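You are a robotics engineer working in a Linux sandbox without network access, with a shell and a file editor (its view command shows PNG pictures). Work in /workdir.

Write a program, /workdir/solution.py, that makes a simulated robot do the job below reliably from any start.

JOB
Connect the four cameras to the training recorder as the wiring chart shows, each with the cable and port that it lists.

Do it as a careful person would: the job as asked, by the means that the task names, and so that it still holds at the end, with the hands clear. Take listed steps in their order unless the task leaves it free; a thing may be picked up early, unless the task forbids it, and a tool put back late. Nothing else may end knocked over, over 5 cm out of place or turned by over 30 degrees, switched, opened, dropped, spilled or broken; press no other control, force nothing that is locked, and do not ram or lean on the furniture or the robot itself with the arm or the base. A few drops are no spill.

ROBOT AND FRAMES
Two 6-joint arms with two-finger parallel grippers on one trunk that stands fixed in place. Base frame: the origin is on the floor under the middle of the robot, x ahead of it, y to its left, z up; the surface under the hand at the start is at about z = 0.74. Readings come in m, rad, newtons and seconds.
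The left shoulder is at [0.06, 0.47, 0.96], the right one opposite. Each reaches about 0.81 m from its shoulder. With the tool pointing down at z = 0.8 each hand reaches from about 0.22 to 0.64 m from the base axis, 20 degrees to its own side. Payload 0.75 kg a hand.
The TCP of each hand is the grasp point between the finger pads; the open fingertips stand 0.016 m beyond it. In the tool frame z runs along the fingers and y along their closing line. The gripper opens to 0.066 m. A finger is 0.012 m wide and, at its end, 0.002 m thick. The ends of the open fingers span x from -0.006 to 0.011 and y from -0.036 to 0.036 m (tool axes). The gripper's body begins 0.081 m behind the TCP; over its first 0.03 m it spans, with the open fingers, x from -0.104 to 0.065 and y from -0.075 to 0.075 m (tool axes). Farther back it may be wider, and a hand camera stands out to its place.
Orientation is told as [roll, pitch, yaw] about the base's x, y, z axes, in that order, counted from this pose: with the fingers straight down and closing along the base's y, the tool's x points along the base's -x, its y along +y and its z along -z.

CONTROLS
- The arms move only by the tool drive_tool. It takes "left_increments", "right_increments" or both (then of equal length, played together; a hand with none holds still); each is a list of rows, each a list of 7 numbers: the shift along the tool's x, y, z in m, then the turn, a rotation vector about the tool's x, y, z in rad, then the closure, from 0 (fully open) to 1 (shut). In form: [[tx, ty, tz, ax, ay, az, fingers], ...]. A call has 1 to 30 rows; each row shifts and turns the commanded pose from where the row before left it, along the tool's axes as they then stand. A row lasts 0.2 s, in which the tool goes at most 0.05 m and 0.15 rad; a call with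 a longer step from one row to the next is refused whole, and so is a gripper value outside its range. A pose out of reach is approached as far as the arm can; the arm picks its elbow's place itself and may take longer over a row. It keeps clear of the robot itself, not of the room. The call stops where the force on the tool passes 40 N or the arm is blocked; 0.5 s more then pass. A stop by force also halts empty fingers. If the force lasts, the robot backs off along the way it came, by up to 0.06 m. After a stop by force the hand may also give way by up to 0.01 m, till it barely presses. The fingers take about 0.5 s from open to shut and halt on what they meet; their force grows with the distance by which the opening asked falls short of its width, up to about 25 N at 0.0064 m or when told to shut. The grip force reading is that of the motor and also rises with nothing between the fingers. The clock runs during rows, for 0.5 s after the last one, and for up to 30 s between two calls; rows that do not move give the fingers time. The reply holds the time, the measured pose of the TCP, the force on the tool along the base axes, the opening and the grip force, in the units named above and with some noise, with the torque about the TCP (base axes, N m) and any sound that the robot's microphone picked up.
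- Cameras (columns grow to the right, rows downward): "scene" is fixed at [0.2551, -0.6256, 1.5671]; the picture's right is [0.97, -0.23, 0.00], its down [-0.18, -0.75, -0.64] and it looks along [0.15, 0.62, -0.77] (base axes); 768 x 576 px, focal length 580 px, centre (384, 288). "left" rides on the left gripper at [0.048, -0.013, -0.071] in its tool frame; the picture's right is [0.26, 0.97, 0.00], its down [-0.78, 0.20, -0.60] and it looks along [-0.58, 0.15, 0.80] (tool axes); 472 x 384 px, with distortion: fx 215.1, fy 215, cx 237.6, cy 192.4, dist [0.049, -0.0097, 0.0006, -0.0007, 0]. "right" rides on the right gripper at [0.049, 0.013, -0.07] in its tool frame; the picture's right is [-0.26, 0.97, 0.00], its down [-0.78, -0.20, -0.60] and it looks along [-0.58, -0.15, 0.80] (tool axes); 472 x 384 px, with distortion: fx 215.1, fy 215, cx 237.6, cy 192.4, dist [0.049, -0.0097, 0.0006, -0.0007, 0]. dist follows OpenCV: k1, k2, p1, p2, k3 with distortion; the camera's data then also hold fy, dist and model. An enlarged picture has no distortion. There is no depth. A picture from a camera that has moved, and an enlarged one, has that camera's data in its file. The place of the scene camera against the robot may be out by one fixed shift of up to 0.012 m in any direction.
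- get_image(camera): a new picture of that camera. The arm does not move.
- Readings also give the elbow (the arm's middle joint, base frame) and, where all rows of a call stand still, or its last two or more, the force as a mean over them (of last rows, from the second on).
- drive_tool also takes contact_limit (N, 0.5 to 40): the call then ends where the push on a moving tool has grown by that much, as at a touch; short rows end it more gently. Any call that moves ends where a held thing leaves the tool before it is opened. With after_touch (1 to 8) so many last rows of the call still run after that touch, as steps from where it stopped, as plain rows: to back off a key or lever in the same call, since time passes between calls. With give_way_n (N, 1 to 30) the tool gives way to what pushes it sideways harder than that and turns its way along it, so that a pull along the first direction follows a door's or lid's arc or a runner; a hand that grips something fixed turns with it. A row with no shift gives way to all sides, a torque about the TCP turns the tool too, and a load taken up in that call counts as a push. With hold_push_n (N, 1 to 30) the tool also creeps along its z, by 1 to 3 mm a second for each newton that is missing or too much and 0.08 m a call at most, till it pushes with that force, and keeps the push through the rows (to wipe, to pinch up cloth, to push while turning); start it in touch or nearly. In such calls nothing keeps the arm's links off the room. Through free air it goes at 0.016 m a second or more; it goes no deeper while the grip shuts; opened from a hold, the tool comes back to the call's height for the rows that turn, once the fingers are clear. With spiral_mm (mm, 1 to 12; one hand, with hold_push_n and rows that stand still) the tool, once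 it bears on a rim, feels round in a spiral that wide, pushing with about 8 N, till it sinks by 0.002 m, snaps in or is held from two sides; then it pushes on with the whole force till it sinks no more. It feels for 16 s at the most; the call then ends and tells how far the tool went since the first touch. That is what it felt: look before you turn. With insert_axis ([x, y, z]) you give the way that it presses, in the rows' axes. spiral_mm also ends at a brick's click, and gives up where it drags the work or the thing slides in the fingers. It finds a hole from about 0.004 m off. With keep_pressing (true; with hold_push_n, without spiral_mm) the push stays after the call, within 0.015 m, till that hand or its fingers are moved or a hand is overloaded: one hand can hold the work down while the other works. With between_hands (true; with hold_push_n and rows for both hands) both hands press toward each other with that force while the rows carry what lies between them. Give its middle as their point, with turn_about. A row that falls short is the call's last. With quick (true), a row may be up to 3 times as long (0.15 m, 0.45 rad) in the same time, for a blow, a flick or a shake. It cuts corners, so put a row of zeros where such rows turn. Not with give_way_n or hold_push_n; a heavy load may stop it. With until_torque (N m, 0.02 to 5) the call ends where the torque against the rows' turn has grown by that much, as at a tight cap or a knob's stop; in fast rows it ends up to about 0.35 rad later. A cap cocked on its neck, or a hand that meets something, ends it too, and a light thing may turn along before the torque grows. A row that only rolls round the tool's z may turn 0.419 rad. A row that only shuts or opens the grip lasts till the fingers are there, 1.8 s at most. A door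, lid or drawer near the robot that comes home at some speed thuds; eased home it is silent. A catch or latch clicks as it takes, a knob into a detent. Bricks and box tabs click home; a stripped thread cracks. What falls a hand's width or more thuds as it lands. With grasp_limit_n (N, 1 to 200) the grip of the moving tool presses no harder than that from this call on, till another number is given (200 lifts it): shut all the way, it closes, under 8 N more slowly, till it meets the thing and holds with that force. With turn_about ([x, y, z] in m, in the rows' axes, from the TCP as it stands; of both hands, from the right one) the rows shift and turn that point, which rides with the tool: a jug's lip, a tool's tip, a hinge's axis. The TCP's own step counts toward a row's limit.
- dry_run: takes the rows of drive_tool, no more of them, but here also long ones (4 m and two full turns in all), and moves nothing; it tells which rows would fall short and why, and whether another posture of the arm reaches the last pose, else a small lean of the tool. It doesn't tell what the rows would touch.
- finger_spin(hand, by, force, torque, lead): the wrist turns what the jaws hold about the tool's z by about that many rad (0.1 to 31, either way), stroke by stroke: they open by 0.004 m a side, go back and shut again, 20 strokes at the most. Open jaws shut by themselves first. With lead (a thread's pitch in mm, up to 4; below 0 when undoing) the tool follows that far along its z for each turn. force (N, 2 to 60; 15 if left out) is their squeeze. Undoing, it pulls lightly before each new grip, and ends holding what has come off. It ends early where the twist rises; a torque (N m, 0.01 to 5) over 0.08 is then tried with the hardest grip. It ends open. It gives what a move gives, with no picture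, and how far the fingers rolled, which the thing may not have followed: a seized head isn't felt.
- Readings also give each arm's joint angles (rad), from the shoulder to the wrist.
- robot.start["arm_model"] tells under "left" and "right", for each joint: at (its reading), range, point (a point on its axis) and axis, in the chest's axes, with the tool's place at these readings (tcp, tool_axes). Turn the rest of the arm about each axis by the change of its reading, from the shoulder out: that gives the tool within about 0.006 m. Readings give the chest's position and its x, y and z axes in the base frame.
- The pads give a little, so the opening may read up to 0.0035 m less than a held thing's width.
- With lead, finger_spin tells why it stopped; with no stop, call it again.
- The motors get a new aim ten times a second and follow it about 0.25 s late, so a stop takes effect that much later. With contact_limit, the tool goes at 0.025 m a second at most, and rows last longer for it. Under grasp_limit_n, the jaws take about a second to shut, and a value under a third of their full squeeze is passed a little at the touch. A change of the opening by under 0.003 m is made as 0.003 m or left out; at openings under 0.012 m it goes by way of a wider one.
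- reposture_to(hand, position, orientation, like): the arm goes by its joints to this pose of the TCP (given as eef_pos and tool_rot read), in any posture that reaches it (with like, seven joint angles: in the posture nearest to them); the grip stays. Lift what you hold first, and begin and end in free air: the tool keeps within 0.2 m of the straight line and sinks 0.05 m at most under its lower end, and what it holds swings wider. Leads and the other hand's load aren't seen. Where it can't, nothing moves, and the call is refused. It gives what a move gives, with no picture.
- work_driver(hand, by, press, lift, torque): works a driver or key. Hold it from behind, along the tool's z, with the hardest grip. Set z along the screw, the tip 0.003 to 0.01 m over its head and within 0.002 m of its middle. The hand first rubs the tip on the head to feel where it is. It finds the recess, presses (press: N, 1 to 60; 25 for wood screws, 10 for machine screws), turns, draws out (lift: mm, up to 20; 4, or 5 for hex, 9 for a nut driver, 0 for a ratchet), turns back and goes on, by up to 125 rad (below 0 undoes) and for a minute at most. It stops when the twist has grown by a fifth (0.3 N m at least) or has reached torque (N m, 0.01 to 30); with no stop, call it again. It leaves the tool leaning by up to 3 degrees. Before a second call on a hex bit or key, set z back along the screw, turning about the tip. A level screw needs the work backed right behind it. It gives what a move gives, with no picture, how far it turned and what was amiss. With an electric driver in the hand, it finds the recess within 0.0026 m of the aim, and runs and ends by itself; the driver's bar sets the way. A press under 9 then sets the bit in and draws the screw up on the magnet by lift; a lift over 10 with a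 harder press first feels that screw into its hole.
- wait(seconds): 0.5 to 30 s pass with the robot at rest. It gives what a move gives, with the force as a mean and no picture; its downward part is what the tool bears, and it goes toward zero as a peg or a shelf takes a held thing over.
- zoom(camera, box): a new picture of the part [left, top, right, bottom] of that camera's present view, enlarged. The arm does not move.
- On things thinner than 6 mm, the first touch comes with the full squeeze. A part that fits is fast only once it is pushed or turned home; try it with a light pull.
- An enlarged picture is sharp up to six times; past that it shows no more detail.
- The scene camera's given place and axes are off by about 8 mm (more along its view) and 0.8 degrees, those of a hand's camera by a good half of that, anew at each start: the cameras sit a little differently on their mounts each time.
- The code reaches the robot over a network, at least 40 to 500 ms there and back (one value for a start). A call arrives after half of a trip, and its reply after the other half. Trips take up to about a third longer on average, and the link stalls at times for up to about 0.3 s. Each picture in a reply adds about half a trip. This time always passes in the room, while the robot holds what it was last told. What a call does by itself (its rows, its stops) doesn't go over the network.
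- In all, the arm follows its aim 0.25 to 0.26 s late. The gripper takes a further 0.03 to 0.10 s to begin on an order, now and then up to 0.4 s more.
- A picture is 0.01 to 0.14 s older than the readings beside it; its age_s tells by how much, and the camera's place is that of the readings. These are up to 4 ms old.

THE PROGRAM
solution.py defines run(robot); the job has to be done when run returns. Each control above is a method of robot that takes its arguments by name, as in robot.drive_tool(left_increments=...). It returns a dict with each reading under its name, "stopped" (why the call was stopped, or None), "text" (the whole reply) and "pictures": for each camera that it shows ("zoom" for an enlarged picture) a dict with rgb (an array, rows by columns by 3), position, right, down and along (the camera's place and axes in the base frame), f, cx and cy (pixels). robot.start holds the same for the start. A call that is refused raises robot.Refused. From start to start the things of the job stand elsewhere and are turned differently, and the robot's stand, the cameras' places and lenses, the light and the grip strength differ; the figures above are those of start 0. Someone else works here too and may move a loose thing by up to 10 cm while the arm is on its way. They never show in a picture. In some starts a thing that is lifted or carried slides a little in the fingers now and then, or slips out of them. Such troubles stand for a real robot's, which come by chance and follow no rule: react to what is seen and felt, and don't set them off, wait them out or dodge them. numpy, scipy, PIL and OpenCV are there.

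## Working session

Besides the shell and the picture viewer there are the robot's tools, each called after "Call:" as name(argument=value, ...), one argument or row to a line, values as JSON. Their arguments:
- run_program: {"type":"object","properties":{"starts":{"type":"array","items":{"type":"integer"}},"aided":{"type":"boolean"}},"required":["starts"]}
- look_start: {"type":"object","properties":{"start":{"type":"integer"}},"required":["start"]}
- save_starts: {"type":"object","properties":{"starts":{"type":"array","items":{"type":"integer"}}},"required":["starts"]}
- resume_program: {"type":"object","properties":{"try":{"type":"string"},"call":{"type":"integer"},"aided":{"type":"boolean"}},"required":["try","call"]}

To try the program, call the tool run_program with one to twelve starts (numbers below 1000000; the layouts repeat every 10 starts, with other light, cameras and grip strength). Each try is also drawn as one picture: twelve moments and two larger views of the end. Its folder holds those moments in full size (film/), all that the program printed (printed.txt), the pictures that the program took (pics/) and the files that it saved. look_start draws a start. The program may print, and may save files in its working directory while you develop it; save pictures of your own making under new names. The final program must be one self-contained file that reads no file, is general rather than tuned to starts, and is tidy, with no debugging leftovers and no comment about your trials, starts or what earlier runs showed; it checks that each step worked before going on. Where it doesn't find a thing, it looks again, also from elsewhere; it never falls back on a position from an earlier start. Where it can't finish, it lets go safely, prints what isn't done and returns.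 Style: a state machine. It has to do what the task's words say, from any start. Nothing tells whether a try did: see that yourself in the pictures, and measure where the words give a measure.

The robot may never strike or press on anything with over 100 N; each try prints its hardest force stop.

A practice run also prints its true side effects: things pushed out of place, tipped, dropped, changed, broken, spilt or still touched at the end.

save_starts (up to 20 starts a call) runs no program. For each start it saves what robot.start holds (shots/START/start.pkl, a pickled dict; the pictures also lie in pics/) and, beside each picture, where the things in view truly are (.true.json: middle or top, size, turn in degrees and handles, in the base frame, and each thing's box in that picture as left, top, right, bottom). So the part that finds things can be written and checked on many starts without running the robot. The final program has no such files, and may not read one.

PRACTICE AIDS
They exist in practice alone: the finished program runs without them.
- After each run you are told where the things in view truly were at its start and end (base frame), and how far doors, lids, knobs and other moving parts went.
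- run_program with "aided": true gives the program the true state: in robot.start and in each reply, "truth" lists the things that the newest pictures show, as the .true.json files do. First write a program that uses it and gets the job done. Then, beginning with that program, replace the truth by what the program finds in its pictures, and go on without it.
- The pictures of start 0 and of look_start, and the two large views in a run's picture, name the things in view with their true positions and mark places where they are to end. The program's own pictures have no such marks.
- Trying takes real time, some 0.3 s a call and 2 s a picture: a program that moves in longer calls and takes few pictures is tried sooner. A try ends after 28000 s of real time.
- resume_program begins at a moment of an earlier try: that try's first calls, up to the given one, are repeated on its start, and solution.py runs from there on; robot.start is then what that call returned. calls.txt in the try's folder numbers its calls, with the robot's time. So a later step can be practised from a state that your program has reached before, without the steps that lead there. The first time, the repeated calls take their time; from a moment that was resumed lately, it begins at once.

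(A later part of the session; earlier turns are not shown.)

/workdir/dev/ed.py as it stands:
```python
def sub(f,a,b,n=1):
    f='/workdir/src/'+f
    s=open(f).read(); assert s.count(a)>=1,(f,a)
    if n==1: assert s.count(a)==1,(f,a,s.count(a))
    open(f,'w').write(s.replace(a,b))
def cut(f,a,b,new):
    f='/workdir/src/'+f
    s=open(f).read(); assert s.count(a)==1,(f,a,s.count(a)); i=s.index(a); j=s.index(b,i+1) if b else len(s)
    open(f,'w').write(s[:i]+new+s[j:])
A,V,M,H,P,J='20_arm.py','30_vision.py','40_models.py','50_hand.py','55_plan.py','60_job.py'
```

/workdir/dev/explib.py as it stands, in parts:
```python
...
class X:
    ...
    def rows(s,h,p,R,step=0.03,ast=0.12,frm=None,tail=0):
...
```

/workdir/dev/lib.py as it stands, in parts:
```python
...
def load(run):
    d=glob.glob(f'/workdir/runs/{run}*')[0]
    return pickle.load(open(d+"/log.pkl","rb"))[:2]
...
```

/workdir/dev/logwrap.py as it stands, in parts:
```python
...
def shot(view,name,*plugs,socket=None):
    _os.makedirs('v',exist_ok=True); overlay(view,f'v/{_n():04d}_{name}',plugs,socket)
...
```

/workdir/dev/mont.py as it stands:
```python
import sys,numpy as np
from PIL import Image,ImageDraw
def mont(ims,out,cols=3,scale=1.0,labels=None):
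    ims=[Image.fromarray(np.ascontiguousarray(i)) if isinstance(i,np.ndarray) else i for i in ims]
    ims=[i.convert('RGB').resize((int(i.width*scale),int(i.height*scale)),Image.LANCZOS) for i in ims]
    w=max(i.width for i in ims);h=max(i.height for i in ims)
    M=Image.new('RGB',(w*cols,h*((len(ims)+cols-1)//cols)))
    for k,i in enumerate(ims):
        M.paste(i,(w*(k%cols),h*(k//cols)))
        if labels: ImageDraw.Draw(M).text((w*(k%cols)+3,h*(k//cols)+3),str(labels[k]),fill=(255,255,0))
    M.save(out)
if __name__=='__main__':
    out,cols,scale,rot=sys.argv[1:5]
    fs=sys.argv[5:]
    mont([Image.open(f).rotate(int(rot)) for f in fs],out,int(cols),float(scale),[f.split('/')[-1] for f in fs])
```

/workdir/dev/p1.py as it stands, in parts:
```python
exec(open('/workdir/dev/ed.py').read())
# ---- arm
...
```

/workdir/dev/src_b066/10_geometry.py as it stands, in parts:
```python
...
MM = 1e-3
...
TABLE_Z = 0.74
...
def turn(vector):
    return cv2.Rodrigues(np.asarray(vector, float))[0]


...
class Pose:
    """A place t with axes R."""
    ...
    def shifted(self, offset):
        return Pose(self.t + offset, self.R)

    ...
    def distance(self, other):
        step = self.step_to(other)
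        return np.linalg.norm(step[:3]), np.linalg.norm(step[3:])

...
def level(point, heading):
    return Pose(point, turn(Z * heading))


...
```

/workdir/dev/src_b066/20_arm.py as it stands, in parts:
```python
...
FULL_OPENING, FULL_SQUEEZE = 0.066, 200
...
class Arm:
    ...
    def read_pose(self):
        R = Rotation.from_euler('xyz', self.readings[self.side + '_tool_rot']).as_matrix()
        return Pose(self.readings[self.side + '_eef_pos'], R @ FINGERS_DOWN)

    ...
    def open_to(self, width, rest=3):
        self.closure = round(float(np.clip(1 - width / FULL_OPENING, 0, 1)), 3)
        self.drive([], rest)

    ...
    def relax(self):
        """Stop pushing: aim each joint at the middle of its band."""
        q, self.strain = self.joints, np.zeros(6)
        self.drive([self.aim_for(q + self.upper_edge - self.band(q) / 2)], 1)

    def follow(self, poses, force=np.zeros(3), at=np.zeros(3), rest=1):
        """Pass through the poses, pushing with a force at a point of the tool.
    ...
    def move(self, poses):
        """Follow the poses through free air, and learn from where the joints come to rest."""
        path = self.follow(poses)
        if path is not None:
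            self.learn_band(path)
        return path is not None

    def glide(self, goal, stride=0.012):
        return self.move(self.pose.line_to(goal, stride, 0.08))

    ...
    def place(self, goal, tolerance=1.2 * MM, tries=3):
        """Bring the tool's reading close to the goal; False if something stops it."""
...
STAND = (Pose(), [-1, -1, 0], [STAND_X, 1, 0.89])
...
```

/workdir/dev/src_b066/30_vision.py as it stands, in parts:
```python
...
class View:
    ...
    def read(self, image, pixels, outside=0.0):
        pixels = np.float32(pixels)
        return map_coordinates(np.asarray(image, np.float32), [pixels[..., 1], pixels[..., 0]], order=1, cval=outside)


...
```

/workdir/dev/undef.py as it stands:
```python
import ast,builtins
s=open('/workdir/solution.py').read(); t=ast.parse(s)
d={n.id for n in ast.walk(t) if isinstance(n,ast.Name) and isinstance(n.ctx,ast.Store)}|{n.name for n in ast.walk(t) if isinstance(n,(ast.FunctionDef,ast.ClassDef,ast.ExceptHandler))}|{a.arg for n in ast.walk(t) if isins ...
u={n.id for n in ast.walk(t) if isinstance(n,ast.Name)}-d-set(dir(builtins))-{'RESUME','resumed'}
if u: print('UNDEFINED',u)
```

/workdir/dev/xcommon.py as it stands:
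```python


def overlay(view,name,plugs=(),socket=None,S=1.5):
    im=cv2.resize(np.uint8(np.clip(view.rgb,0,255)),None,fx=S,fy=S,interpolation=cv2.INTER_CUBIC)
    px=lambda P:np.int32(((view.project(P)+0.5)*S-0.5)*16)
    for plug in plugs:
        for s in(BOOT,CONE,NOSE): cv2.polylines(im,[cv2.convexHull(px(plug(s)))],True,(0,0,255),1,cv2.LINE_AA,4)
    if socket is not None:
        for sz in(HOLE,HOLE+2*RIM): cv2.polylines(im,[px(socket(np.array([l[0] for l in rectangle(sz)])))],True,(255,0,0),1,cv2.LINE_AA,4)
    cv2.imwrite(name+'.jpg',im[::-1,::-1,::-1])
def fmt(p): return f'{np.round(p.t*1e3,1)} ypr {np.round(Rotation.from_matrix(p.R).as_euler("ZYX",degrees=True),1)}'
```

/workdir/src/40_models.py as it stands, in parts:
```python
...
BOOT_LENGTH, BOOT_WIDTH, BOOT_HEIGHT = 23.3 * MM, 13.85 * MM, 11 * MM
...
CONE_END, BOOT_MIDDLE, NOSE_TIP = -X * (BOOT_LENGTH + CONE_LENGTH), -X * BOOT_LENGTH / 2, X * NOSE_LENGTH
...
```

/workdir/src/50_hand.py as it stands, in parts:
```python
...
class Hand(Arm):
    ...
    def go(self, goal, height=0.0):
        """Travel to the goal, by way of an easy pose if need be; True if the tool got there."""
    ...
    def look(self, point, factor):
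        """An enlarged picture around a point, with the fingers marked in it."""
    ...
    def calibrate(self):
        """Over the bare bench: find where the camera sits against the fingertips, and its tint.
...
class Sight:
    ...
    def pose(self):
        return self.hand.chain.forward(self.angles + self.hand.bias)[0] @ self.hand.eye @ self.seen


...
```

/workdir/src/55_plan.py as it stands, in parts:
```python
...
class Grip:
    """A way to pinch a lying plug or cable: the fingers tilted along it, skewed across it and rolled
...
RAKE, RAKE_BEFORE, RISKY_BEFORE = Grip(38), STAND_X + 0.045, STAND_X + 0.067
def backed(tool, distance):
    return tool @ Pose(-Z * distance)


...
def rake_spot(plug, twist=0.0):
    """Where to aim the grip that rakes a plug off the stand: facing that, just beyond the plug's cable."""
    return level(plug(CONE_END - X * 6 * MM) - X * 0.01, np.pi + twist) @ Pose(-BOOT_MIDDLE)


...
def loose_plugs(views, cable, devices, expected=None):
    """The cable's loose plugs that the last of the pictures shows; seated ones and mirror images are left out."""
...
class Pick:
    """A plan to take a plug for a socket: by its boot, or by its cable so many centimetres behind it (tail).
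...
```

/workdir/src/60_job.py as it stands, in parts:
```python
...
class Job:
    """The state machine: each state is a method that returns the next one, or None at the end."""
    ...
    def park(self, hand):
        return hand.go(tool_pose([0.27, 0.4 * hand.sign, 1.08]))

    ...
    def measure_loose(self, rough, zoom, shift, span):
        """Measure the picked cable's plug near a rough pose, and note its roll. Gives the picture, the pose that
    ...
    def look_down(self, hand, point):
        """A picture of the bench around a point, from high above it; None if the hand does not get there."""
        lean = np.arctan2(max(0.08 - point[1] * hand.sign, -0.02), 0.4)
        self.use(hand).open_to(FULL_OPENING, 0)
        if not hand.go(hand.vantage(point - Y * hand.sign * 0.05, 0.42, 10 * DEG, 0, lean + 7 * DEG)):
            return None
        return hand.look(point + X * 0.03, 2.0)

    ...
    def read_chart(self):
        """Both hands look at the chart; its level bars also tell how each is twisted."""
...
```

```bash
cd /workdir; grep -n "meet the robot" runs/068_start371/dbg.txt | awk -F'[][]' '{printf "%s ",$2}'; echo; for r in runs/06[5-8]_*; do c=$(grep -c "row 1 (row 1: the arm would meet" $r/dbg.txt); [ $c -gt 0 ] && echo -n "${r:5}:$c "; done; echo; python3 dev/brief.py 068_start371 | tail -22 | cut -c1-170; sed -n '/def drive/,/def follow/p' src/20_arm.py
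```

```text
1295 1296 1408 1409 1411 1414 1615 1617 1619 1620 1621 1622 1623 1624 1625 1626 1627 1628 1629 1630 1659 1660 1661 1662 1663 1664 1665 1666 1667 1668 1669 1670 1671 1672 1673 1674 1703 1704 1705 1706 1707 1708 1709 1710 1711 1712 1713 1714 1715 1716 1717 1718 1747 1748 1749 1750 1751 1752 1753 1754 1755 1756 1757 1758 1759 1760 1761 1762 1791 1792 1793 1794 1795 1796 1797 1798 1799 1800 1801 1802 1803 1804 1805 1806 1835 1836 1837 1838 1839 1840 1841 1842 1843 1844 1845 1846 1847 1848 1849 1850 1879 1880 1881 1882 1883 1884 1885 1886 1887 1888 1889 1890 1891 1892 1893 1894 1923 1924 1925 1926 1927 1928 1929 1930 1932 
065_start259:1 065_start269:1 067_start333:7 068_start371:122 
1212 rake Pp R [.175 -.146] 92
1223 rake Pp R [.178 -.146] 96
1233 rake Pp R [.179 -.147] 96
1268 rake Pp R [.174 -.145] 92
1279 rake Pp R [.178 -.145] 96
1289 rake Pp R [.176 -.146] 97 !short !short
1324 rake Pp R [.172 -.145] 92
1335 rake Pp R [.176 -.145] 97
1346 rake Pp R [.176 -.145] 96
1380 rake Pp R [.173 -.145] 92
1391 rake Pp R [.176 -.145] 96
1402 rake Pp R [.177 -.145] 96 !short !short !short !short
1437 tug Pp R 26 (8,25,36) [.17 -.145] 107.6 w.0 !stop
1471 rake Pp R [.174 -.145] 88
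1482 rake Pp R [.175 -.145] 97
1493 rake Pp R [.175 -.145] 96
1528 rake Pp R [.173 -.145] 88
1539 rake Pp R [.175 -.144] 96
1550 rake Pp R [.176 -.144] 96
1584 rake Pp R [.178 -.145] 80
1608 rake Pp R [.172 -.144] 92 !short !short !short
1619 rake Pp R [.176 -.144] 96 !short !short !short !short !short !short !short !short !short !short !short INSPECT !short !short !short !short !short !short !short !shor
    def drive(self, aims, rest=0, **options):
        """Pass through the aims, then rest for some rows; True if nothing stopped the arm."""
        aims = [pose for a, b in zip([self.aim] + aims, aims) for pose in a.line_to(b, 0.045, 0.14)]
        aims += (aims[-1:] or [self.aim]) * rest
        for first in range(0, len(aims), 30):
            rows, last = [], self.aim
            for aim in aims[first:first + 30]:
                step = np.round(last.step_to(aim), 4)
                rows.append([*map(float, step), self.closure])
                last = last.nudged(step)
            reply = self.robot.drive_tool(**{self.side + '_increments': rows}, **options)
            self.aim = last
            self.readings.update(reply)
            self.heard += reply.get('heard') or ''
            fell_short = any(words in reply['text'] for words in ('out of reach', 'now the measured'))
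            if reply['stopped'] or fell_short or self.aim.distance(self.read_pose)[0] > 0.06:
                self.aim, self.strain = self.read_pose, np.zeros(6)
                return False
        return True

    def open_to(self, width, rest=3):
        self.closure = round(float(np.clip(1 - width / FULL_OPENING, 0, 1)), 3)
        self.drive([], rest)

    def pinch(self, force=FULL_SQUEEZE):
        self.closure = 1.0
        self.drive([], 5, grasp_limit_n=force)

    def relax(self):
        """Stop pushing: aim each joint at the middle of its band."""
        q, self.strain = self.joints, np.zeros(6)
        self.drive([self.aim_for(q + self.upper_edge - self.band(q) / 2)], 1)

    def follow(self, poses, force=np.zeros(3), at=np.zeros(3), rest=1):
```

```bash
cd /workdir; awk '{n=$0; sub(/^\[/,"",n); n=n+0} n>=1606 && n<=1626' runs/068_start371/dbg.txt | cut -c1-230 | head -40; sed -n '1612,1622p' runs/068_start371/calls.txt | cut -c1-300; cat dev/lib.py | head -60
```

```text
[1607] survey left 0 0.55 []
[1607] hidden [('purple', 0.17, -0.14)]
[1607] -- rake t 2522 cpu 109
[1608] ## rake the purple cable's recorder port right [ 0.172 -0.144] 92 100.5
[1610] lying 142 0.99 [ 175.7 -144.3  744.9] ypr [95.8 -0.6 -1.1]
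[1614] on [ 4.6 -1.7 10.7] [ 181.7 -185.4  768.7] ypr [ -2.6  38.6 179.5] [ 184.5 -188.2  761.4] ypr [  0.2  35.7 179.1]
[1615]    [text] right hand out of reach, approached as far as the arm can: row 1 (row 1: the arm would meet the robot's body; short by 0.005 m and 0.035 rad)
[1615] low [-0.3 -1.9 10.6] [2.4, 1.5, 3.7]
[1617]    [text] right hand out of reach, approached as far as the arm can: row 1 (row 1: the arm would meet the robot's body; short by 0.031 m and 0.035 rad)
[1617] raked [-0.4 -2.3 10.5]
[1619]    [text] right hand out of reach, approached as far as the arm can: row 1 (row 1: the arm would meet the robot's body; short by 0.013 m and 0.017 rad)
[1619] -- rake t 2542 cpu 109
[1619] ## rake the purple cable's recorder port right [ 0.176 -0.144] 96 100.5
[1620]    [text] right hand out of reach, approached as far as the arm can: row 1 (row 1: the arm would meet the robot's body; short by 0.012 m and 0.035 rad)
[1620] -- let_go t 2543 cpu 109
[1620] ## let go
[1621]    [text] right hand out of reach, approached as far as the arm can: row 1 (row 1: the arm would meet the robot's body; short by 0.021 m and 0.017 rad)
[1622]    [text] right hand out of reach, approached as far as the arm can: row 1 (row 1: the arm would meet the robot's body; short by 0.009 m and 0.017 rad)
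[1622] -- survey t 2545 cpu 109
[1623]    [text] right hand out of reach, approached as far as the arm can: row 1 (row 1: the arm would meet the robot's body; short by 0.018 m and 0.07 rad)
[1624]    [text] right hand out of reach, approached as far as the arm can: row 1 (row 1: the arm would meet the robot's body; short by 0.017 m and 0.087 rad)
[1625]    [text] right hand out of reach, approached as far as the arm can: row 1 (row 1: the arm would meet the robot's body; short by 0.019 m and 0.087 rad)
[1626]    [text] right hand out of reach, approached as far as the arm can: row 1 (row 1: the arm would meet the robot's body; short by 0.016 m and 0.087 rad)
1612 2535.6 s drive_tool
1613 2536.7 s drive_tool
1614 2538.6 s drive_tool
1615 2539.5 s drive_tool
1616 2539.7 s zoom
1617 2540.8 s drive_tool
1618 2540.9 s zoom
1619 2542.0 s drive_tool
1620 2543.4 s drive_tool
1621 2544.3 s drive_tool
1622 2545.2 s drive_tool
import pickle,glob,sys,os,json
import numpy as np,cv2
np.set_printoptions(precision=1,suppress=True,linewidth=220)
src=''.join(open(f).read() for f in sorted(glob.glob('/workdir/src/*.py')))
exec(compile(src,'src','exec'),globals())
exec(open('/workdir/dev/xcommon.py').read(),globals())
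sys.path.insert(0,'/workdir/dev')
from mont import mont
def load(run):
    d=glob.glob(f'/workdir/runs/{run}*')[0]
    return pickle.load(open(d+"/log.pkl","rb"))[:2]
def pic(reply,cam='zoom'):
    p=dict(reply['pictures'][cam])
    if isinstance(p['rgb'],bytes): p['rgb']=cv2.imdecode(np.frombuffer(p['rgb'],np.uint8),1)
    return p
def views(run):
    """(index, side, View with fingers/tool) for each zoom of a run; calibrations are redone."""
    start,log=load(run); rd=dict(start)
    class Rb:
        def zoom(s,camera,box): return {'pictures':{'zoom':pic(s.e[3])}}
    rb=Rb(); rb.start=start; H={s:Hand(rb,s,rd) for s in('left','right')}; done=set(); out=[]
    for i,e in enumerate(log):
        if e[1]: continue
        if e[0]=='zoom' and e[2]['camera']!='scene':
            rb.e=e; h=H[e[2]['camera']]
            if h.side not in done:
                if h.calibrate(): done.add(h.side)
            out.append((i+1,h.side,(lambda h=h,e=e,r=dict(rd),o=h.offset,w=h.white:_look(rb,h,e,r,o,w))))
        elif e[0]!='dry_run': rd.update(e[3])
    return out,H
def _look(rb,h,e,r,o,w):
    rb.e=e; h.readings=r; h.offset,h.white=o,w
    return h.look(np.array([.4,0,.75]),2)
dbg=say=shot=checkpoint=lambda *a,**k:None
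import io as _io
class _U(pickle.Unpickler):
    def persistent_load(s,n): return globals()[n]
    def find_class(s,m,n): return Exception if n=='Refused' else super().find_class(m,n)
def snap(run,idx=None):
    d=glob.glob(f'/workdir/runs/{run}*')[0]
    start,log,snaps=pickle.load(open(d+'/log.pkl','rb'))
    k=sorted(snaps)[0] if idx is None else idx
    return _U(_io.BytesIO(snaps[k][1])).load()
class Replay:
    """view(i): the View of call i with the calibration of the last snapshot before it; .job is that snapshot."""
    def __init__(s,run):
        s.dir=glob.glob(f'/workdir/runs/{run}*')[0]
        s.start,s.log,s.snaps=pickle.load(open(s.dir+'/log.pkl','rb'))
        s.lines=[(int(l[1:l.index(']')]),l[l.index(']')+1:].strip()) for l in open(s.dir+'/dbg.txt') if l.startswith('[')]
        s.base=s.lines[0][0] if s.lines[0][1].startswith('-- survey') or s.lines[0][1].startswith('-- inspect') else 0
    def zoom(s,camera,box): return {'pictures':{'zoom':pic(s.e[3])}}
    def view(s,i):
        k=max((k for k in s.snaps if k<=i),default=min(s.snaps)); s.job=_U(_io.BytesIO(s.snaps[k][1])).load()
        for h in s.job.hands:
            if isinstance(h.offset,np.ndarray): h.offset=Pose(h.offset)
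        rd=s.job.hand.readings
        for e in s.log[(k if k<=i else 0)-s.base:i-s.base]:
            if e[0]!='zoom': rd.update(e[3])
        s.e=s.log[i-1-s.base]; s.hand=[h for h in s.job.hands if h.side==s.e[2]['camera']][0]; s.hand.robot=s
        return s.hand.look(np.array([.4,0,.75]),2)
```

```bash
cd /workdir; cat dev/build.sh dev/cap.py; cat dev/final.sh; sed -n 1,75p src/20_arm.py | sed -n '45,75p'; sed -n '/^class Arm/,/def drive/p' src/20_arm.py
```

```text
#!/bin/bash
# usage: build.sh [extra-files...]   (RESUME="('022_start0',120)" in the environment to resume)
cd /workdir; cat src/[1-6]*.py dev/xcommon.py "$@" dev/logwrap.py > solution.py
[ -n "$RESUME" ] && echo "RESUME=$RESUME" >> solution.py
python3 -m py_compile solution.py
python3 dev/undef.py
TIME_CAP=3000
import os,re
_m=re.search(r'start(\d+)',os.getcwd()); VARIANT=(int(_m[1])//1000 if _m else 0)
#!/bin/bash
# the tidy build: all source files without the lines tagged #D
cd /workdir; cat src/[1-6]*.py | grep -v '#D$' > solution.py
python3 -m py_compile solution.py; python3 dev/undef.py; python3 dev/unused.py; wc -l solution.py
        x, y, z = pose(-Z * WRIST_TO_TCP) - self.shoulder
        length, azimuth, slope = np.linalg.norm([x, y, z]), np.arctan2(y, x), np.arctan2(np.hypot(x, y), z)
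        if length > LONGEST_REACH - spare or np.hypot(x, y) < 0.12:
            return None
        upper = slope - np.arccos((UPPER_ARM ** 2 + length ** 2 - FOREARM ** 2) / (2 * UPPER_ARM * length))
        fore = slope + np.arccos((FOREARM ** 2 + length ** 2 - UPPER_ARM ** 2) / (2 * FOREARM * length))
        R, way = (turn(Z * azimuth) @ turn(Y * fore)).T @ pose.R, np.sign(self.axes[0, 2])
        q = np.array([way * azimuth, upper - UPPER_ARM_LEAN, fore - upper + UPPER_ARM_LEAN,
                      way * np.arctan2(R[1, 2], R[0, 2]), np.arccos(np.clip(R[2, 2], -1, 1)),
                      way * np.arctan2(R[2, 1], -R[2, 0])])
        return q if q[4] > 0.08 and abs(q[3]) < 1.6 + 0.8 * q[4] else None

    def track(self, q, poses):
        """The joint angles from q on through the poses, or None."""
        path = [q]
        for pose in poses:
            path.append(self.solve(pose, path[-1]))
            if path[-1] is None:
                return None

    def swing(self, start, goal):
        """The tool's poses while all joints turn evenly from start to goal."""
        poses = [self.forward(q)[0] for q in np.linspace(start, goal, 7)]
        length, angle = 6 * np.max([a.distance(b) for a, b in zip(poses, poses[1:])], 0)
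        count = int(max(length / 0.04, angle / 0.13, np.abs(goal - start).max() / 0.15)) + 1
        return [self.forward(q)[0] for q in np.linspace(start, goal, count + 1)[1:]]


class Arm:
    """One arm with its gripper. Its joints are soft and stick within a band around their aim,
class Arm:
    """One arm with its gripper. Its joints are soft and stick within a band around their aim,
    so a fine move leads each joint by the edge of that band, and by more where it has to push.
    The joints really stand at their readings plus bias; the aim is told in terms of the readings."""

    def __init__(self, robot, side, readings):
        self.robot, self.side, self.readings = robot, side, readings
        self.sign = 1 if side == 'left' else -1
        chest = Pose(readings['chest position'], np.array(readings['chest axes']).T)
        self.chain = Chain(readings['arm_model'][side], chest)
        self.aim, self.bias = self.read_pose, np.zeros(6)
        self.closure = float(np.clip(1 - self.width / FULL_OPENING, 0, 1))
        self.upper_edge = np.array([3, 5, 7, 3, 0, 2]) * 1e-3
        self.shoulder_play = 0.074
        self.strain, self.heard = np.zeros(6), ''

    @property
    def read_pose(self):
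        R = Rotation.from_euler('xyz', self.readings[self.side + '_tool_rot']).as_matrix()
        return Pose(self.readings[self.side + '_eef_pos'], R @ FINGERS_DOWN)

    def angles_for(self, read_pose):
        """The joints' readings that go with a pose near the present one."""
        rough = np.array(self.readings[self.side + '_joint angles'])[JOINTS]
        fine = self.chain.solve(read_pose, rough)
        return rough if fine is None else fine

    @property
    def joints(self):
        return self.angles_for(self.read_pose) + self.bias

    @property
    def pose(self):
        return self.chain.forward(self.joints)[0]

    @property
    def width(self):
        return self.readings[self.side + '_width']

    @property
    def lead(self):
        """How far each joint's aim is ahead of the joint."""
        return self.angles_for(self.aim) - self.angles_for(self.read_pose)

    def posture(self, pose, spare=0.0):
        """The joint angles for the pose, or None if it leaves too little to spare of the reach or a joint's range."""
        q = self.chain.elbow_up(pose, spare)
        room = -1 if q is None else ((q - self.bias - self.chain.limits.T) * [[1], [-1]]).min()
        return q if room > 0.06 + 10 * spare else None

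    def lever(self, q):
        return max(0.25, abs(self.chain.forward(q)[1][2, 1]))

    def band(self, q):
        """The width of each joint's band; the shoulder's grows with the arm's weight on it."""
        return np.array([0.005, self.shoulder_play * self.lever(q), 0.011, 0.004, 0.005, 0.004])

    def aim_for(self, q):
        return self.chain.forward(q - self.bias + self.strain)[0]

    def drive(self, aims, rest=0, **options):
```

```bash
cd /workdir; cp -r src dev/src_b068; cat > dev/x_lock.py <<'E'
def run(robot):
    job=Job(robot); h=job.hands[1]
    job.park(job.hands[0])
    R=turn(Z*np.pi)@Grip(35.7).R
    def show(n,r=None): print(n,fmt(h.read_pose),(r or {}).get('text','')[:200].replace('\n',' | '))
    def row(v,**k):
        d=h.read_pose.R.T@np.array(v); r=robot.drive_tool(right_increments=[[*map(float,d),0,0,0,h.closure]],**k); h.readings.update(r); h.aim=h.read_pose; return r
    def repo():
        p=h.read_pose.shifted([.05,0,.06])
        r=robot.reposture_to(hand='right',position=[float(v) for v in p.t],orientation=[float(v) for v in h.readings['right_tool_rot']]); h.readings.update(r); h.aim=h.read_pose; return r
    escapes=[('repo',repo),('long',lambda:row([.035,0,.03])),('quick',lambda:row([.08,0,.06],quick=True)),('give',lambda:row([.03,0,.01],give_way_n=10)),('up',lambda:row([0,0,.045]))]
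    for k,x in enumerate((0.188,0.184,0.181,0.178,0.184,0.181,0.178,0.175)):
        tool=Pose([x,-0.188,0.7614],R)
        h.open_to(FULL_OPENING); print('go',h.go(backed(tool.shifted(X*(0.19-x)),0.06))); h.open_to(0)
        h.place(tool.shifted([.012,0,.015]),1.5*MM,2)
        h.move([tool.shifted(np.array([a,0,z])*MM) for a,z in ((9,12),(6,9.5),(3.5,7),(1.5,4.5),(0,2.5))]); show('on')
        h.glide(h.pose.shifted(-Z*.008),2*MM); show('low')
        ok=h.glide(h.pose.shifted(X*.03),6*MM); show(f'{x} out {ok}')
        if not ok:
            for name,f in escapes:
                p=h.read_pose
                try: show(name,f())
                except Exception as e: print(name,'refused',e)
                if h.read_pose.distance(p)[0]>.015: escapes=escapes[1:]+escapes[:1]; break
            else: return
        h.glide(backed(h.pose,0.04))
E
dev/build.sh dev/x_lock.py
```

```text
(no output)
```

Call:
run_program(
  starts=[371],
)

```text
start 371: the program ran to its end; ended at 125 s after 70 calls; force stops 0; side effects: none; picture: runs/069_start371/film.png
truly, at the start (base frame, m): red network cable middle [0.252, 0.33, 0.743]; red plug middle [0.213, 0.151, 0.745], turned 175.0 degrees; red plug middle [0.26, 0.146, 0.745], turned 175.0 degrees; green network cable middle [0.324, -0.177, 0.744]; green plug middle [0.292, 0.003, 0.745], turned 5.0 degrees; green plug middle [0.34, 0.008, 0.745], turned 2.0 degrees; orange network cable middle [0.307, 0.268, 0.743]; orange plug middle [0.305, 0.084, 0.745], turned -146.0 degrees; orange plug middle [0.345, 0.11, 0.745], turned -146.0 degrees; purple network cable middle [0.266, -0.307, 0.744]; purple plug middle [0.208, -0.122, 0.745], turned 12.0 degrees; purple plug middle [0.242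, -0.141, 0.745], turned 23.0 degrees
truly, at the end (base frame, m): red network cable middle [0.252, 0.33, 0.743]; red plug middle [0.213, 0.151, 0.745], turned 175.0 degrees; red plug middle [0.26, 0.146, 0.745], turned 175.0 degrees; green network cable middle [0.324, -0.177, 0.744]; green plug middle [0.292, 0.003, 0.745], turned 5.0 degrees; green plug middle [0.34, 0.008, 0.745], turned 2.0 degrees; orange network cable middle [0.307, 0.268, 0.743]; orange plug middle [0.305, 0.084, 0.745], turned -146.0 degrees; orange plug middle [0.345, 0.11, 0.745], turned -146.0 degrees; purple network cable middle [0.266, -0.307, 0.744]; purple plug middle [0.208, -0.122, 0.745], turned 12.0 degrees; purple plug middle [0.242, -0.141, 0.745], turned 23.0 degrees
go True
on [ 189.8 -186.5  765.6] ypr [  -0.2   35.7 -179.9] 
low [ 188.8 -186.5  756.2] ypr [ -0.5  36.  179.6] 
0.188 out True [ 216.8 -185.4  755.2] ypr [  -0.2   35.7 -179.9] 
go True
on [ 185.5 -188.8  766.2] ypr [  0.2  35.8 179.9] 
low [ 185.  -188.6  759.3] ypr [   0.5   35.9 -179.8] 
0.184 out True [ 213.8 -189.4  758.4] ypr [   0.3   35.8 -179.8] 
go True
on [ 187.6 -187.9  771.2] ypr [  -0.2   35.9 -179.8] 
low [ 184.2 -188.7  754.8] ypr [ -0.8  35.9 179.9] 
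0.181 out True [ 210.  -193.1  751.3] ypr [ -1.   36.3 179.3] 
go True
on [ 189.1 -187.9  774.5] ypr [ -0.4  35.7 179.9] 
low [ 186.8 -188.8  765.5] ypr [ -0.4  36.4 179.8] 
0.178 out True [ 216.3 -189.9  765.5] ypr [ -0.5  36.4 179.7] 
go True
on [ 185.4 -187.5  765.3] ypr [ -0.3  35.6 179.5] 
low [ 184.7 -188.   757.7] ypr [ -0.2  35.8 179.6] 
0.184 out True [ 213.9 -189.   756.3] ypr [ -0.3  35.8 179.6] 
go True
on [ 188.  -187.7  772.1] ypr [  0.1  35.8 180. ] 
low [ 185.2 -188.4  762.4] ypr [ -1.   36.2 179.1] 
0.181 out True [ 212.8 -188.1  761.6] ypr [ -1.1  36.3 179.1] 
go True
on [ 188.5 -186.4  774.1] ypr [   0.1   35.6 -179.7] 
low [ 188.8 -186.1  765.6] ypr [   0.1   35.1 -179.5] 
0.178 out True [ 217.9 -187.2  764.5] ypr [   0.2   35.  -179.4] 
go True
on [ 190.3 -187.   779.9] ypr [ -0.   35.6 180. ] 
low [ 189.2 -186.8  772.7] ypr [ -0.4  36.2 179.3] 
0.175 out True [ 217.  -187.5  771.7] ypr [ -0.5  36.3 179.2]
```

```bash
cd /workdir; python3 - <<'E'
import pickle,numpy as np
start,log=pickle.load(open('runs/068_start371/log.pkl','rb'))[:2]
for i in (1294,1295,1296,1297,1298,1407,1408,1409,1411,1412,1414,1415,1613,1614,1615,1617):
    e=log[i-1]
    if e[0]!='drive_tool': continue
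    r=e[3]; rows=np.array(list(e[2].values())[0])
    print(i,np.round(r['right_eef_pos'],4),np.round(r['right_tool_rot'],3),r['right_width'],len(rows),np.round(rows[0,:6]*1e3,1),r['text'].split('\n')[0][:230])
E
```

```text
Traceback (most recent call last):
  File "<stdin>", line 7, in <module>
KeyError: 'text'
```

```bash
cd /workdir; python3 - <<'E'
import pickle,numpy as np
start,log=pickle.load(open('runs/068_start371/log.pkl','rb'))[:2]
for i in (1293,1294,1295,1296,1297,1298,1407,1408,1409,1411,1412,1414,1415,1613,1614,1615,1617,1618,1619):
    e=log[i-1]
    if e[0]!='drive_tool': continue
    r=e[3]; rows=np.array(list(e[2].values())[0])
    print(i,np.round(np.array(r['right_eef_pos'])*1e3,1),np.round(r['right_tool_rot'],3),r['right_width'],len(rows),np.round(rows[0,:6]*1e3,1),r['stopped'])
E
grep "\[text\]" runs/068_start371/dbg.txt | sed -n '1,200p' | awk -F'[][]' '$2>1280 && $2<1420' | cut -c1-220; grep -n "text" dev/logwrap.py | head
```

```text
1293 [ 195.  -188.7  763.3] [ 0.022 -0.614  3.135] 0.0 6 [  4.    4.7  14.7 -22.8 -26.1  18.2] None
1294 [ 193.4 -187.2  765. ] [ 0.011 -0.614 -3.135] 0.0 3 [ -2.2  -5.2 -12.1  22.6  24.8 -14.3] None
1295 [ 184.6 -189.   757. ] [ 0.012 -0.611 -3.137] 0.0 7 [  2.8   6.4  13.1 -25.9 -27.6  18.5] None
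1296 [ 184.3 -189.3  756.9] [ 0.012 -0.611 -3.138] 0.0 5 [ -1.7  -1.2   6.8  14.  -11.    2.8] None
1298 [ 253.7 -185.8  749.7] [ 0.016 -0.658 -3.136] 0.0 16 [  5.8  -1.5   7.3  14.5 -10.8   1.2] None
1407 [ 191.7 -186.   764.9] [ 0.005 -0.614 -3.137] 0.0 3 [ -0.8  -8.3 -14.7  27.5  31.8 -19.4] None
1408 [ 183.6 -189.5  756.5] [ 0.016 -0.614 -3.137] 0.0 7 [  0.2   9.9  15.  -31.4 -32.2  21.2] None
1409 [ 183.3 -189.7  756.3] [ 0.016 -0.616 -3.137] 0.0 6 [ 0.5 -0.2 12.4  1.8  4.  -2.6] None
1411 [ 182.9 -190.4  756.2] [ 0.017 -0.616 -3.137] 0.0 17 [ 1.7  0.4 11.6  4.6  3.9  1.6] None
1414 [ 185.  -192.6  767.5] [ 0.025 -0.616  3.134] 0.0657 3 [ -7.1   5.5   1.9 -14.1 -14.6  10.8] None
1415 [ 203.2 -194.6  795.1] [ 0.019 -0.614  3.138] 0.0657 3 [  1.3  -2.8 -22.4  15.2  16.6  -5.2] None
1613 [ 189.5 -189.2  767.3] [ 0.028 -0.62   3.14 ] 0.0 2 [ 1.9 -4.9  2.8  8.  -7.3 -6.8] None
1614 [ 184.5 -188.2  761.4] [ 0.016 -0.623 -3.138] 0.0 6 [-2.1  2.7  6.3 -1.9 -8.5 -0.6] None
1615 [ 184.2 -188.4  761.3] [ 0.016 -0.623 -3.138] 0.0 5 [ -3.4   3.1  -1.  -16.7 -21.8  -4.5] None
1617 [ 184.1 -188.8  761.2] [ 0.017 -0.623 -3.138] 0.0 17 [ -6.4   3.5  30.2 -13.8 -27.   -7.2] None
1619 [ 183.9 -189.   761. ] [ 0.017 -0.625 -3.138] 0.0 3 [ -8.6  -2.3   8.4   6.3  -6.5 -22.9] None
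[1295]    [text] right hand out of reach, approached as far as the arm can: row 5 (row 5: the arm would meet the robot's body; short by 0.003 m and 0.0 rad)
[1296]    [text] right hand out of reach, approached as far as the arm can: row 1 (row 1: the arm would meet the robot's body; short by 0.007 m and 0.017 rad)
[1408]    [text] right hand out of reach, approached as far as the arm can: row 6 (row 6: the arm would meet the robot's body; short by 0.003 m and 0.0 rad)
[1409]    [text] right hand out of reach, approached as far as the arm can: row 1 (row 1: the arm would meet the robot's body; short by 0.013 m and 0.0 rad)
[1411]    [text] right hand out of reach, approached as far as the arm can: row 1 (row 1: the arm would meet the robot's body; short by 0.012 m and 0.0 rad)
[1414]    [text] right hand out of reach, approached as far as the arm can: row 2 (row 2: the arm would meet the robot's body; short by 0.008 m and 0.0 rad)
15:            q={a:b for a,b in o.items() if a not in('pictures','text')}
19:            for l in o.get('text','').split('\n'):
20:                if any(w in l for w in('sound','heard','click','thud','microphone','short','reach')) or (n=='drive_tool' and l.strip() and not l.startswith(('left','right','chest','time_s','stops so far','stopped in'))): dbg('   [text]',l[:200])
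```

```bash
cd /workdir; python3 - <<'E'
exec(open('/workdir/dev/ed.py').read())
sub(A,"        self.upper_edge = np.array([3, 5, 7, 3, 0, 2]) * 1e-3\n        self.shoulder_play = 0.074\n","        self.upper_edge, self.shoulder_play = USUAL_EDGE, 0.074\n")
sub(A,"""            if reply['stopped'] or fell_short or""","""            self.upper_edge = USUAL_EDGE if fell_short else self.upper_edge
            if reply['stopped'] or fell_short or""")
E
sed -n 1,16p src/20_arm.py
cat > dev/x_drag.py <<'E'
def run(robot):
    job=Job(robot); job.calibrate(); job.read_chart()
    names={c.name:c for c in job.cables}
    for name,side,y in (('purple',1,-0.11),('red',0,0.11)):
        cable=names[name]; hand=job.hands[side]
        view=job.look_down(hand,np.array([0.26,y,TABLE_Z]))
        s=min(loose_plugs([view],cable,[STAND]),key=lambda s:s.pose.t[0])
        job.pick=pick=Pick(s,type('S',(),dict(setbacks={},pose=Pose(),begun=True,cable=cable))(),hand,RAKE,rake_spot(s.pose),0,0) if 0 else type('P',(),dict(cable=cable,plug=s.pose))()
        for force in (2,4,6):
            hand.open_to(FULL_OPENING,0)
            hand.go(backed(rake_spot(pick.plug)@RAKE.tool,0.06))
            m=job.measure_loose(pick.plug,2.8,0.03,24)
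            if not m: print('lost'); break
            pick.plug=m[1]; print(name,'before',force,fmt(m[1]))
            tool=level(pick.plug(BOOT_MIDDLE)+[-4*MM,0,BOOT_HEIGHT-1.2*MM],np.pi+hand.pose.heading-hand.read_pose.heading)@Pose(-BOOT_MIDDLE)@RAKE.tool
            hand.open_to(0)
            hand.place(tool.shifted(Z*0.008),1.5*MM,2)
            hand.glide(tool.shifted(-Z*MM),2*MM)
            print(' on',np.round((hand.pose.t-tool.t)*1e3,1)); shot(hand.look(tool.t,2.8),'on')
            tool=Pose(np.r_[tool.t[:2],hand.pose.t[2]],tool.R)
            hand.follow([tool.shifted([a,0,0]) for a in np.arange(0,0.021,0.004)],-Z*force)
            print(' dragged',np.round((hand.pose.t-tool.t)*1e3,1)); shot(hand.look(tool.t,2.8),'dragged')
            hand.relax(); hand.glide(backed(hand.pose,0.02))
        hand.open_to(FULL_OPENING,0); hand.go(backed(rake_spot(pick.plug)@RAKE.tool,0.06))
        m=job.measure_loose(pick.plug,2.8,0.03,24); print(name,'after',m and fmt(m[1]))
E
```

```text
# ---------------------------------------------------------------- arms

FULL_OPENING, FULL_SQUEEZE = 0.066, 200
JOINTS = [0, 1, 3, 4, 5, 6]
UPPER_ARM, UPPER_ARM_LEAN, FOREARM, WRIST_TO_TCP = 0.3059, 0.196, 0.3, 0.1997
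LONGEST_REACH = 0.597
JOINT_STIFFNESS = np.array([172, 200, 270, 50, 100, 42])


class Chain:
    """Kinematics of one arm."""

    def __init__(self, model, chest):
        self.zero = np.array(model['at'])[JOINTS]
        self.limits = np.array(model['range'])[JOINTS]
        self.points = chest(np.array(model['point'])[JOINTS])
```

```bash
cd /workdir; python3 - <<'E'
exec(open('/workdir/dev/ed.py').read())
sub(A,"JOINT_STIFFNESS = np.array([172, 200, 270, 50, 100, 42])\n","JOINT_STIFFNESS = np.array([172, 200, 270, 50, 100, 42])\nUSUAL_EDGE = np.array([3, 5, 7, 3, 0, 2]) * 1e-3\n")
E
dev/build.sh dev/x_drag.py
```

```text
(no output)
```

Call:
run_program(
  starts=[371,373,339],
)

```text
start 371: the program crashed; ended at 46 s after 22 calls; force stops 0; side effects: none; picture: runs/070_start371/film.png
truly, at the start (base frame, m): red network cable middle [0.252, 0.33, 0.743]; red plug middle [0.213, 0.151, 0.745], turned 175.0 degrees; red plug middle [0.26, 0.146, 0.745], turned 175.0 degrees; green network cable middle [0.324, -0.177, 0.744]; green plug middle [0.292, 0.003, 0.745], turned 5.0 degrees; green plug middle [0.34, 0.008, 0.745], turned 2.0 degrees; orange network cable middle [0.307, 0.268, 0.743]; orange plug middle [0.305, 0.084, 0.745], turned -146.0 degrees; orange plug middle [0.345, 0.11, 0.745], turned -146.0 degrees; purple network cable middle [0.266, -0.307, 0.744]; purple plug middle [0.208, -0.122, 0.745], turned 12.0 degrees; purple plug middle [0.242, -0.141, 0.745], turned 23.0 degrees
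truly, at the end (base frame, m): red network cable middle [0.252, 0.33, 0.743]; red plug middle [0.213, 0.151, 0.745], turned 175.0 degrees; red plug middle [0.26, 0.146, 0.745], turned 175.0 degrees; green network cable middle [0.324, -0.177, 0.744]; green plug middle [0.292, 0.003, 0.745], turned 5.0 degrees; green plug middle [0.34, 0.008, 0.745], turned 2.0 degrees; orange network cable middle [0.307, 0.268, 0.743]; orange plug middle [0.305, 0.084, 0.745], turned -146.0 degrees; orange plug middle [0.345, 0.11, 0.745], turned -146.0 degrees; purple network cable middle [0.266, -0.307, 0.744]; purple plug middle [0.208, -0.122, 0.745], turned 12.0 degrees; purple plug middle [0.242, -0.141, 0.745], turned 23.0 degrees
Traceback (most recent call last):
  File "solution.py", line 2396, in run
    else: _run(r)
          ~~~~^^^
  File "solution.py", line 2311, in run
    s=min(loose_plugs([view],cable,[STAND]),key=lambda s:s.pose.t[0])
ValueError: min() iterable argument is empty

start 373: the program crashed; ended at 42 s after 16 calls; force stops 0; side effects: none; picture: runs/070_start373/film.png
truly, at the start (base frame, m): red network cable middle [0.259, 0.229, 0.744]; red plug middle [0.221, 0.047, 0.745], turned 176.0 degrees; red plug middle [0.269, 0.046, 0.745], turned 177.0 degrees; green network cable middle [0.324, -0.207, 0.744]; green plug middle [0.359, -0.03, 0.745], turned -15.0 degrees; green plug middle [0.395, -0.035, 0.745], turned -19.0 degrees; orange network cable middle [0.335, 0.279, 0.744]; orange plug middle [0.394, 0.105, 0.745], turned -156.0 degrees; orange plug middle [0.437, 0.125, 0.745], turned -153.0 degrees; purple network cable middle [0.236, -0.256, 0.744]; purple plug middle [0.196, -0.071, 0.745], turned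 8.0 degrees; purple plug middle [0.241, -0.078, 0.745], turned 7.0 degrees
truly, at the end (base frame, m): red network cable middle [0.259, 0.229, 0.744]; red plug middle [0.221, 0.047, 0.745], turned 176.0 degrees; red plug middle [0.269, 0.046, 0.745], turned 177.0 degrees; green network cable middle [0.324, -0.207, 0.744]; green plug middle [0.359, -0.03, 0.745], turned -15.0 degrees; green plug middle [0.395, -0.035, 0.745], turned -19.0 degrees; orange network cable middle [0.335, 0.279, 0.744]; orange plug middle [0.394, 0.105, 0.745], turned -156.0 degrees; orange plug middle [0.437, 0.125, 0.745], turned -153.0 degrees; purple network cable middle [0.236, -0.256, 0.744]; purple plug middle [0.196, -0.071, 0.745], turned 8.0 degrees; purple plug middle [0.241, -0.078, 0.745], turned 7.0 degrees
Traceback (most recent call last):
  File "solution.py", line 2396, in run
    else: _run(r)
          ~~~~^^^
  File "solution.py", line 2311, in run
    s=min(loose_plugs([view],cable,[STAND]),key=lambda s:s.pose.t[0])
ValueError: min() iterable argument is empty

start 339: the program crashed; ended at 40 s after 16 calls; force stops 0; side effects: none; picture: runs/070_start339/film.png
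truly, at the start (base frame, m): red network cable middle [0.222, 0.334, 0.744]; red plug middle [0.227, 0.155, 0.745], turned 173.0 degrees; green network cable middle [0.388, -0.323, 0.743]; green plug middle [0.375, -0.149, 0.745], turned 12.0 degrees; green plug middle [0.422, -0.139, 0.745], turned 12.0 degrees; orange network cable middle [0.32, 0.281, 0.744]; orange plug middle [0.38, 0.107, 0.745], turned -156.0 degrees; orange plug middle [0.422, 0.128, 0.745], turned -152.0 degrees; purple network cable middle [0.282, -0.201, 0.743]; purple plug middle [0.291, -0.017, 0.745], turned -10.0 degrees; purple plug middle [0.338, -0.026, 0.745], turned -10.0 degrees
truly, at the end (base frame, m): red network cable middle [0.222, 0.334, 0.744]; red plug middle [0.184, 0.15, 0.745], turned 177.0 degrees; red plug middle [0.227, 0.155, 0.745], turned 173.0 degrees; green network cable middle [0.388, -0.323, 0.743]; green plug middle [0.375, -0.149, 0.745], turned 12.0 degrees; green plug middle [0.422, -0.139, 0.745], turned 12.0 degrees; orange network cable middle [0.32, 0.281, 0.744]; orange plug middle [0.38, 0.107, 0.745], turned -156.0 degrees; orange plug middle [0.422, 0.128, 0.745], turned -152.0 degrees; purple network cable middle [0.282, -0.201, 0.743]; purple plug middle [0.291, -0.017, 0.745], turned -10.0 degrees; purple plug middle [0.338, -0.026, 0.745], turned -10.0 degrees
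Traceback (most recent call last):
  File "solution.py", line 2396, in run
    else: _run(r)
          ~~~~^^^
  File "solution.py", line 2311, in run
    s=min(loose_plugs([view],cable,[STAND]),key=lambda s:s.pose.t[0])
ValueError: min() iterable argument is empty
```

```bash
cd /workdir; python3 - <<'E'
s=open('dev/x_drag.py').read()
s=s.replace("    names={c.name:c for c in job.cables}\n","    names={c.name:c for c in job.cables}\n    for s in job.sockets: s.measured=True\n")
s=s.replace("        s=min(loose_plugs([view],cable,[STAND]),key=lambda s:s.pose.t[0])\n","        s=min(loose_plugs([view],cable,[STAND]),key=lambda s:s.pose.t[0],default=None)\n        if not s: print('none'); continue\n")
s=s.replace("Pick(s,type('S',(),dict(setbacks={},pose=Pose(),begun=True,cable=cable))(),hand,RAKE,rake_spot(s.pose),0,0) if 0 else ","")
s=s.replace("cable=names[name]; hand=job.hands[side]","cable=names[name]; hand=job.hands[side]; job.seen=None")
open('dev/x_drag.py','w').write(s)
E
dev/build.sh dev/x_drag.py
```

```text
(no output)
```

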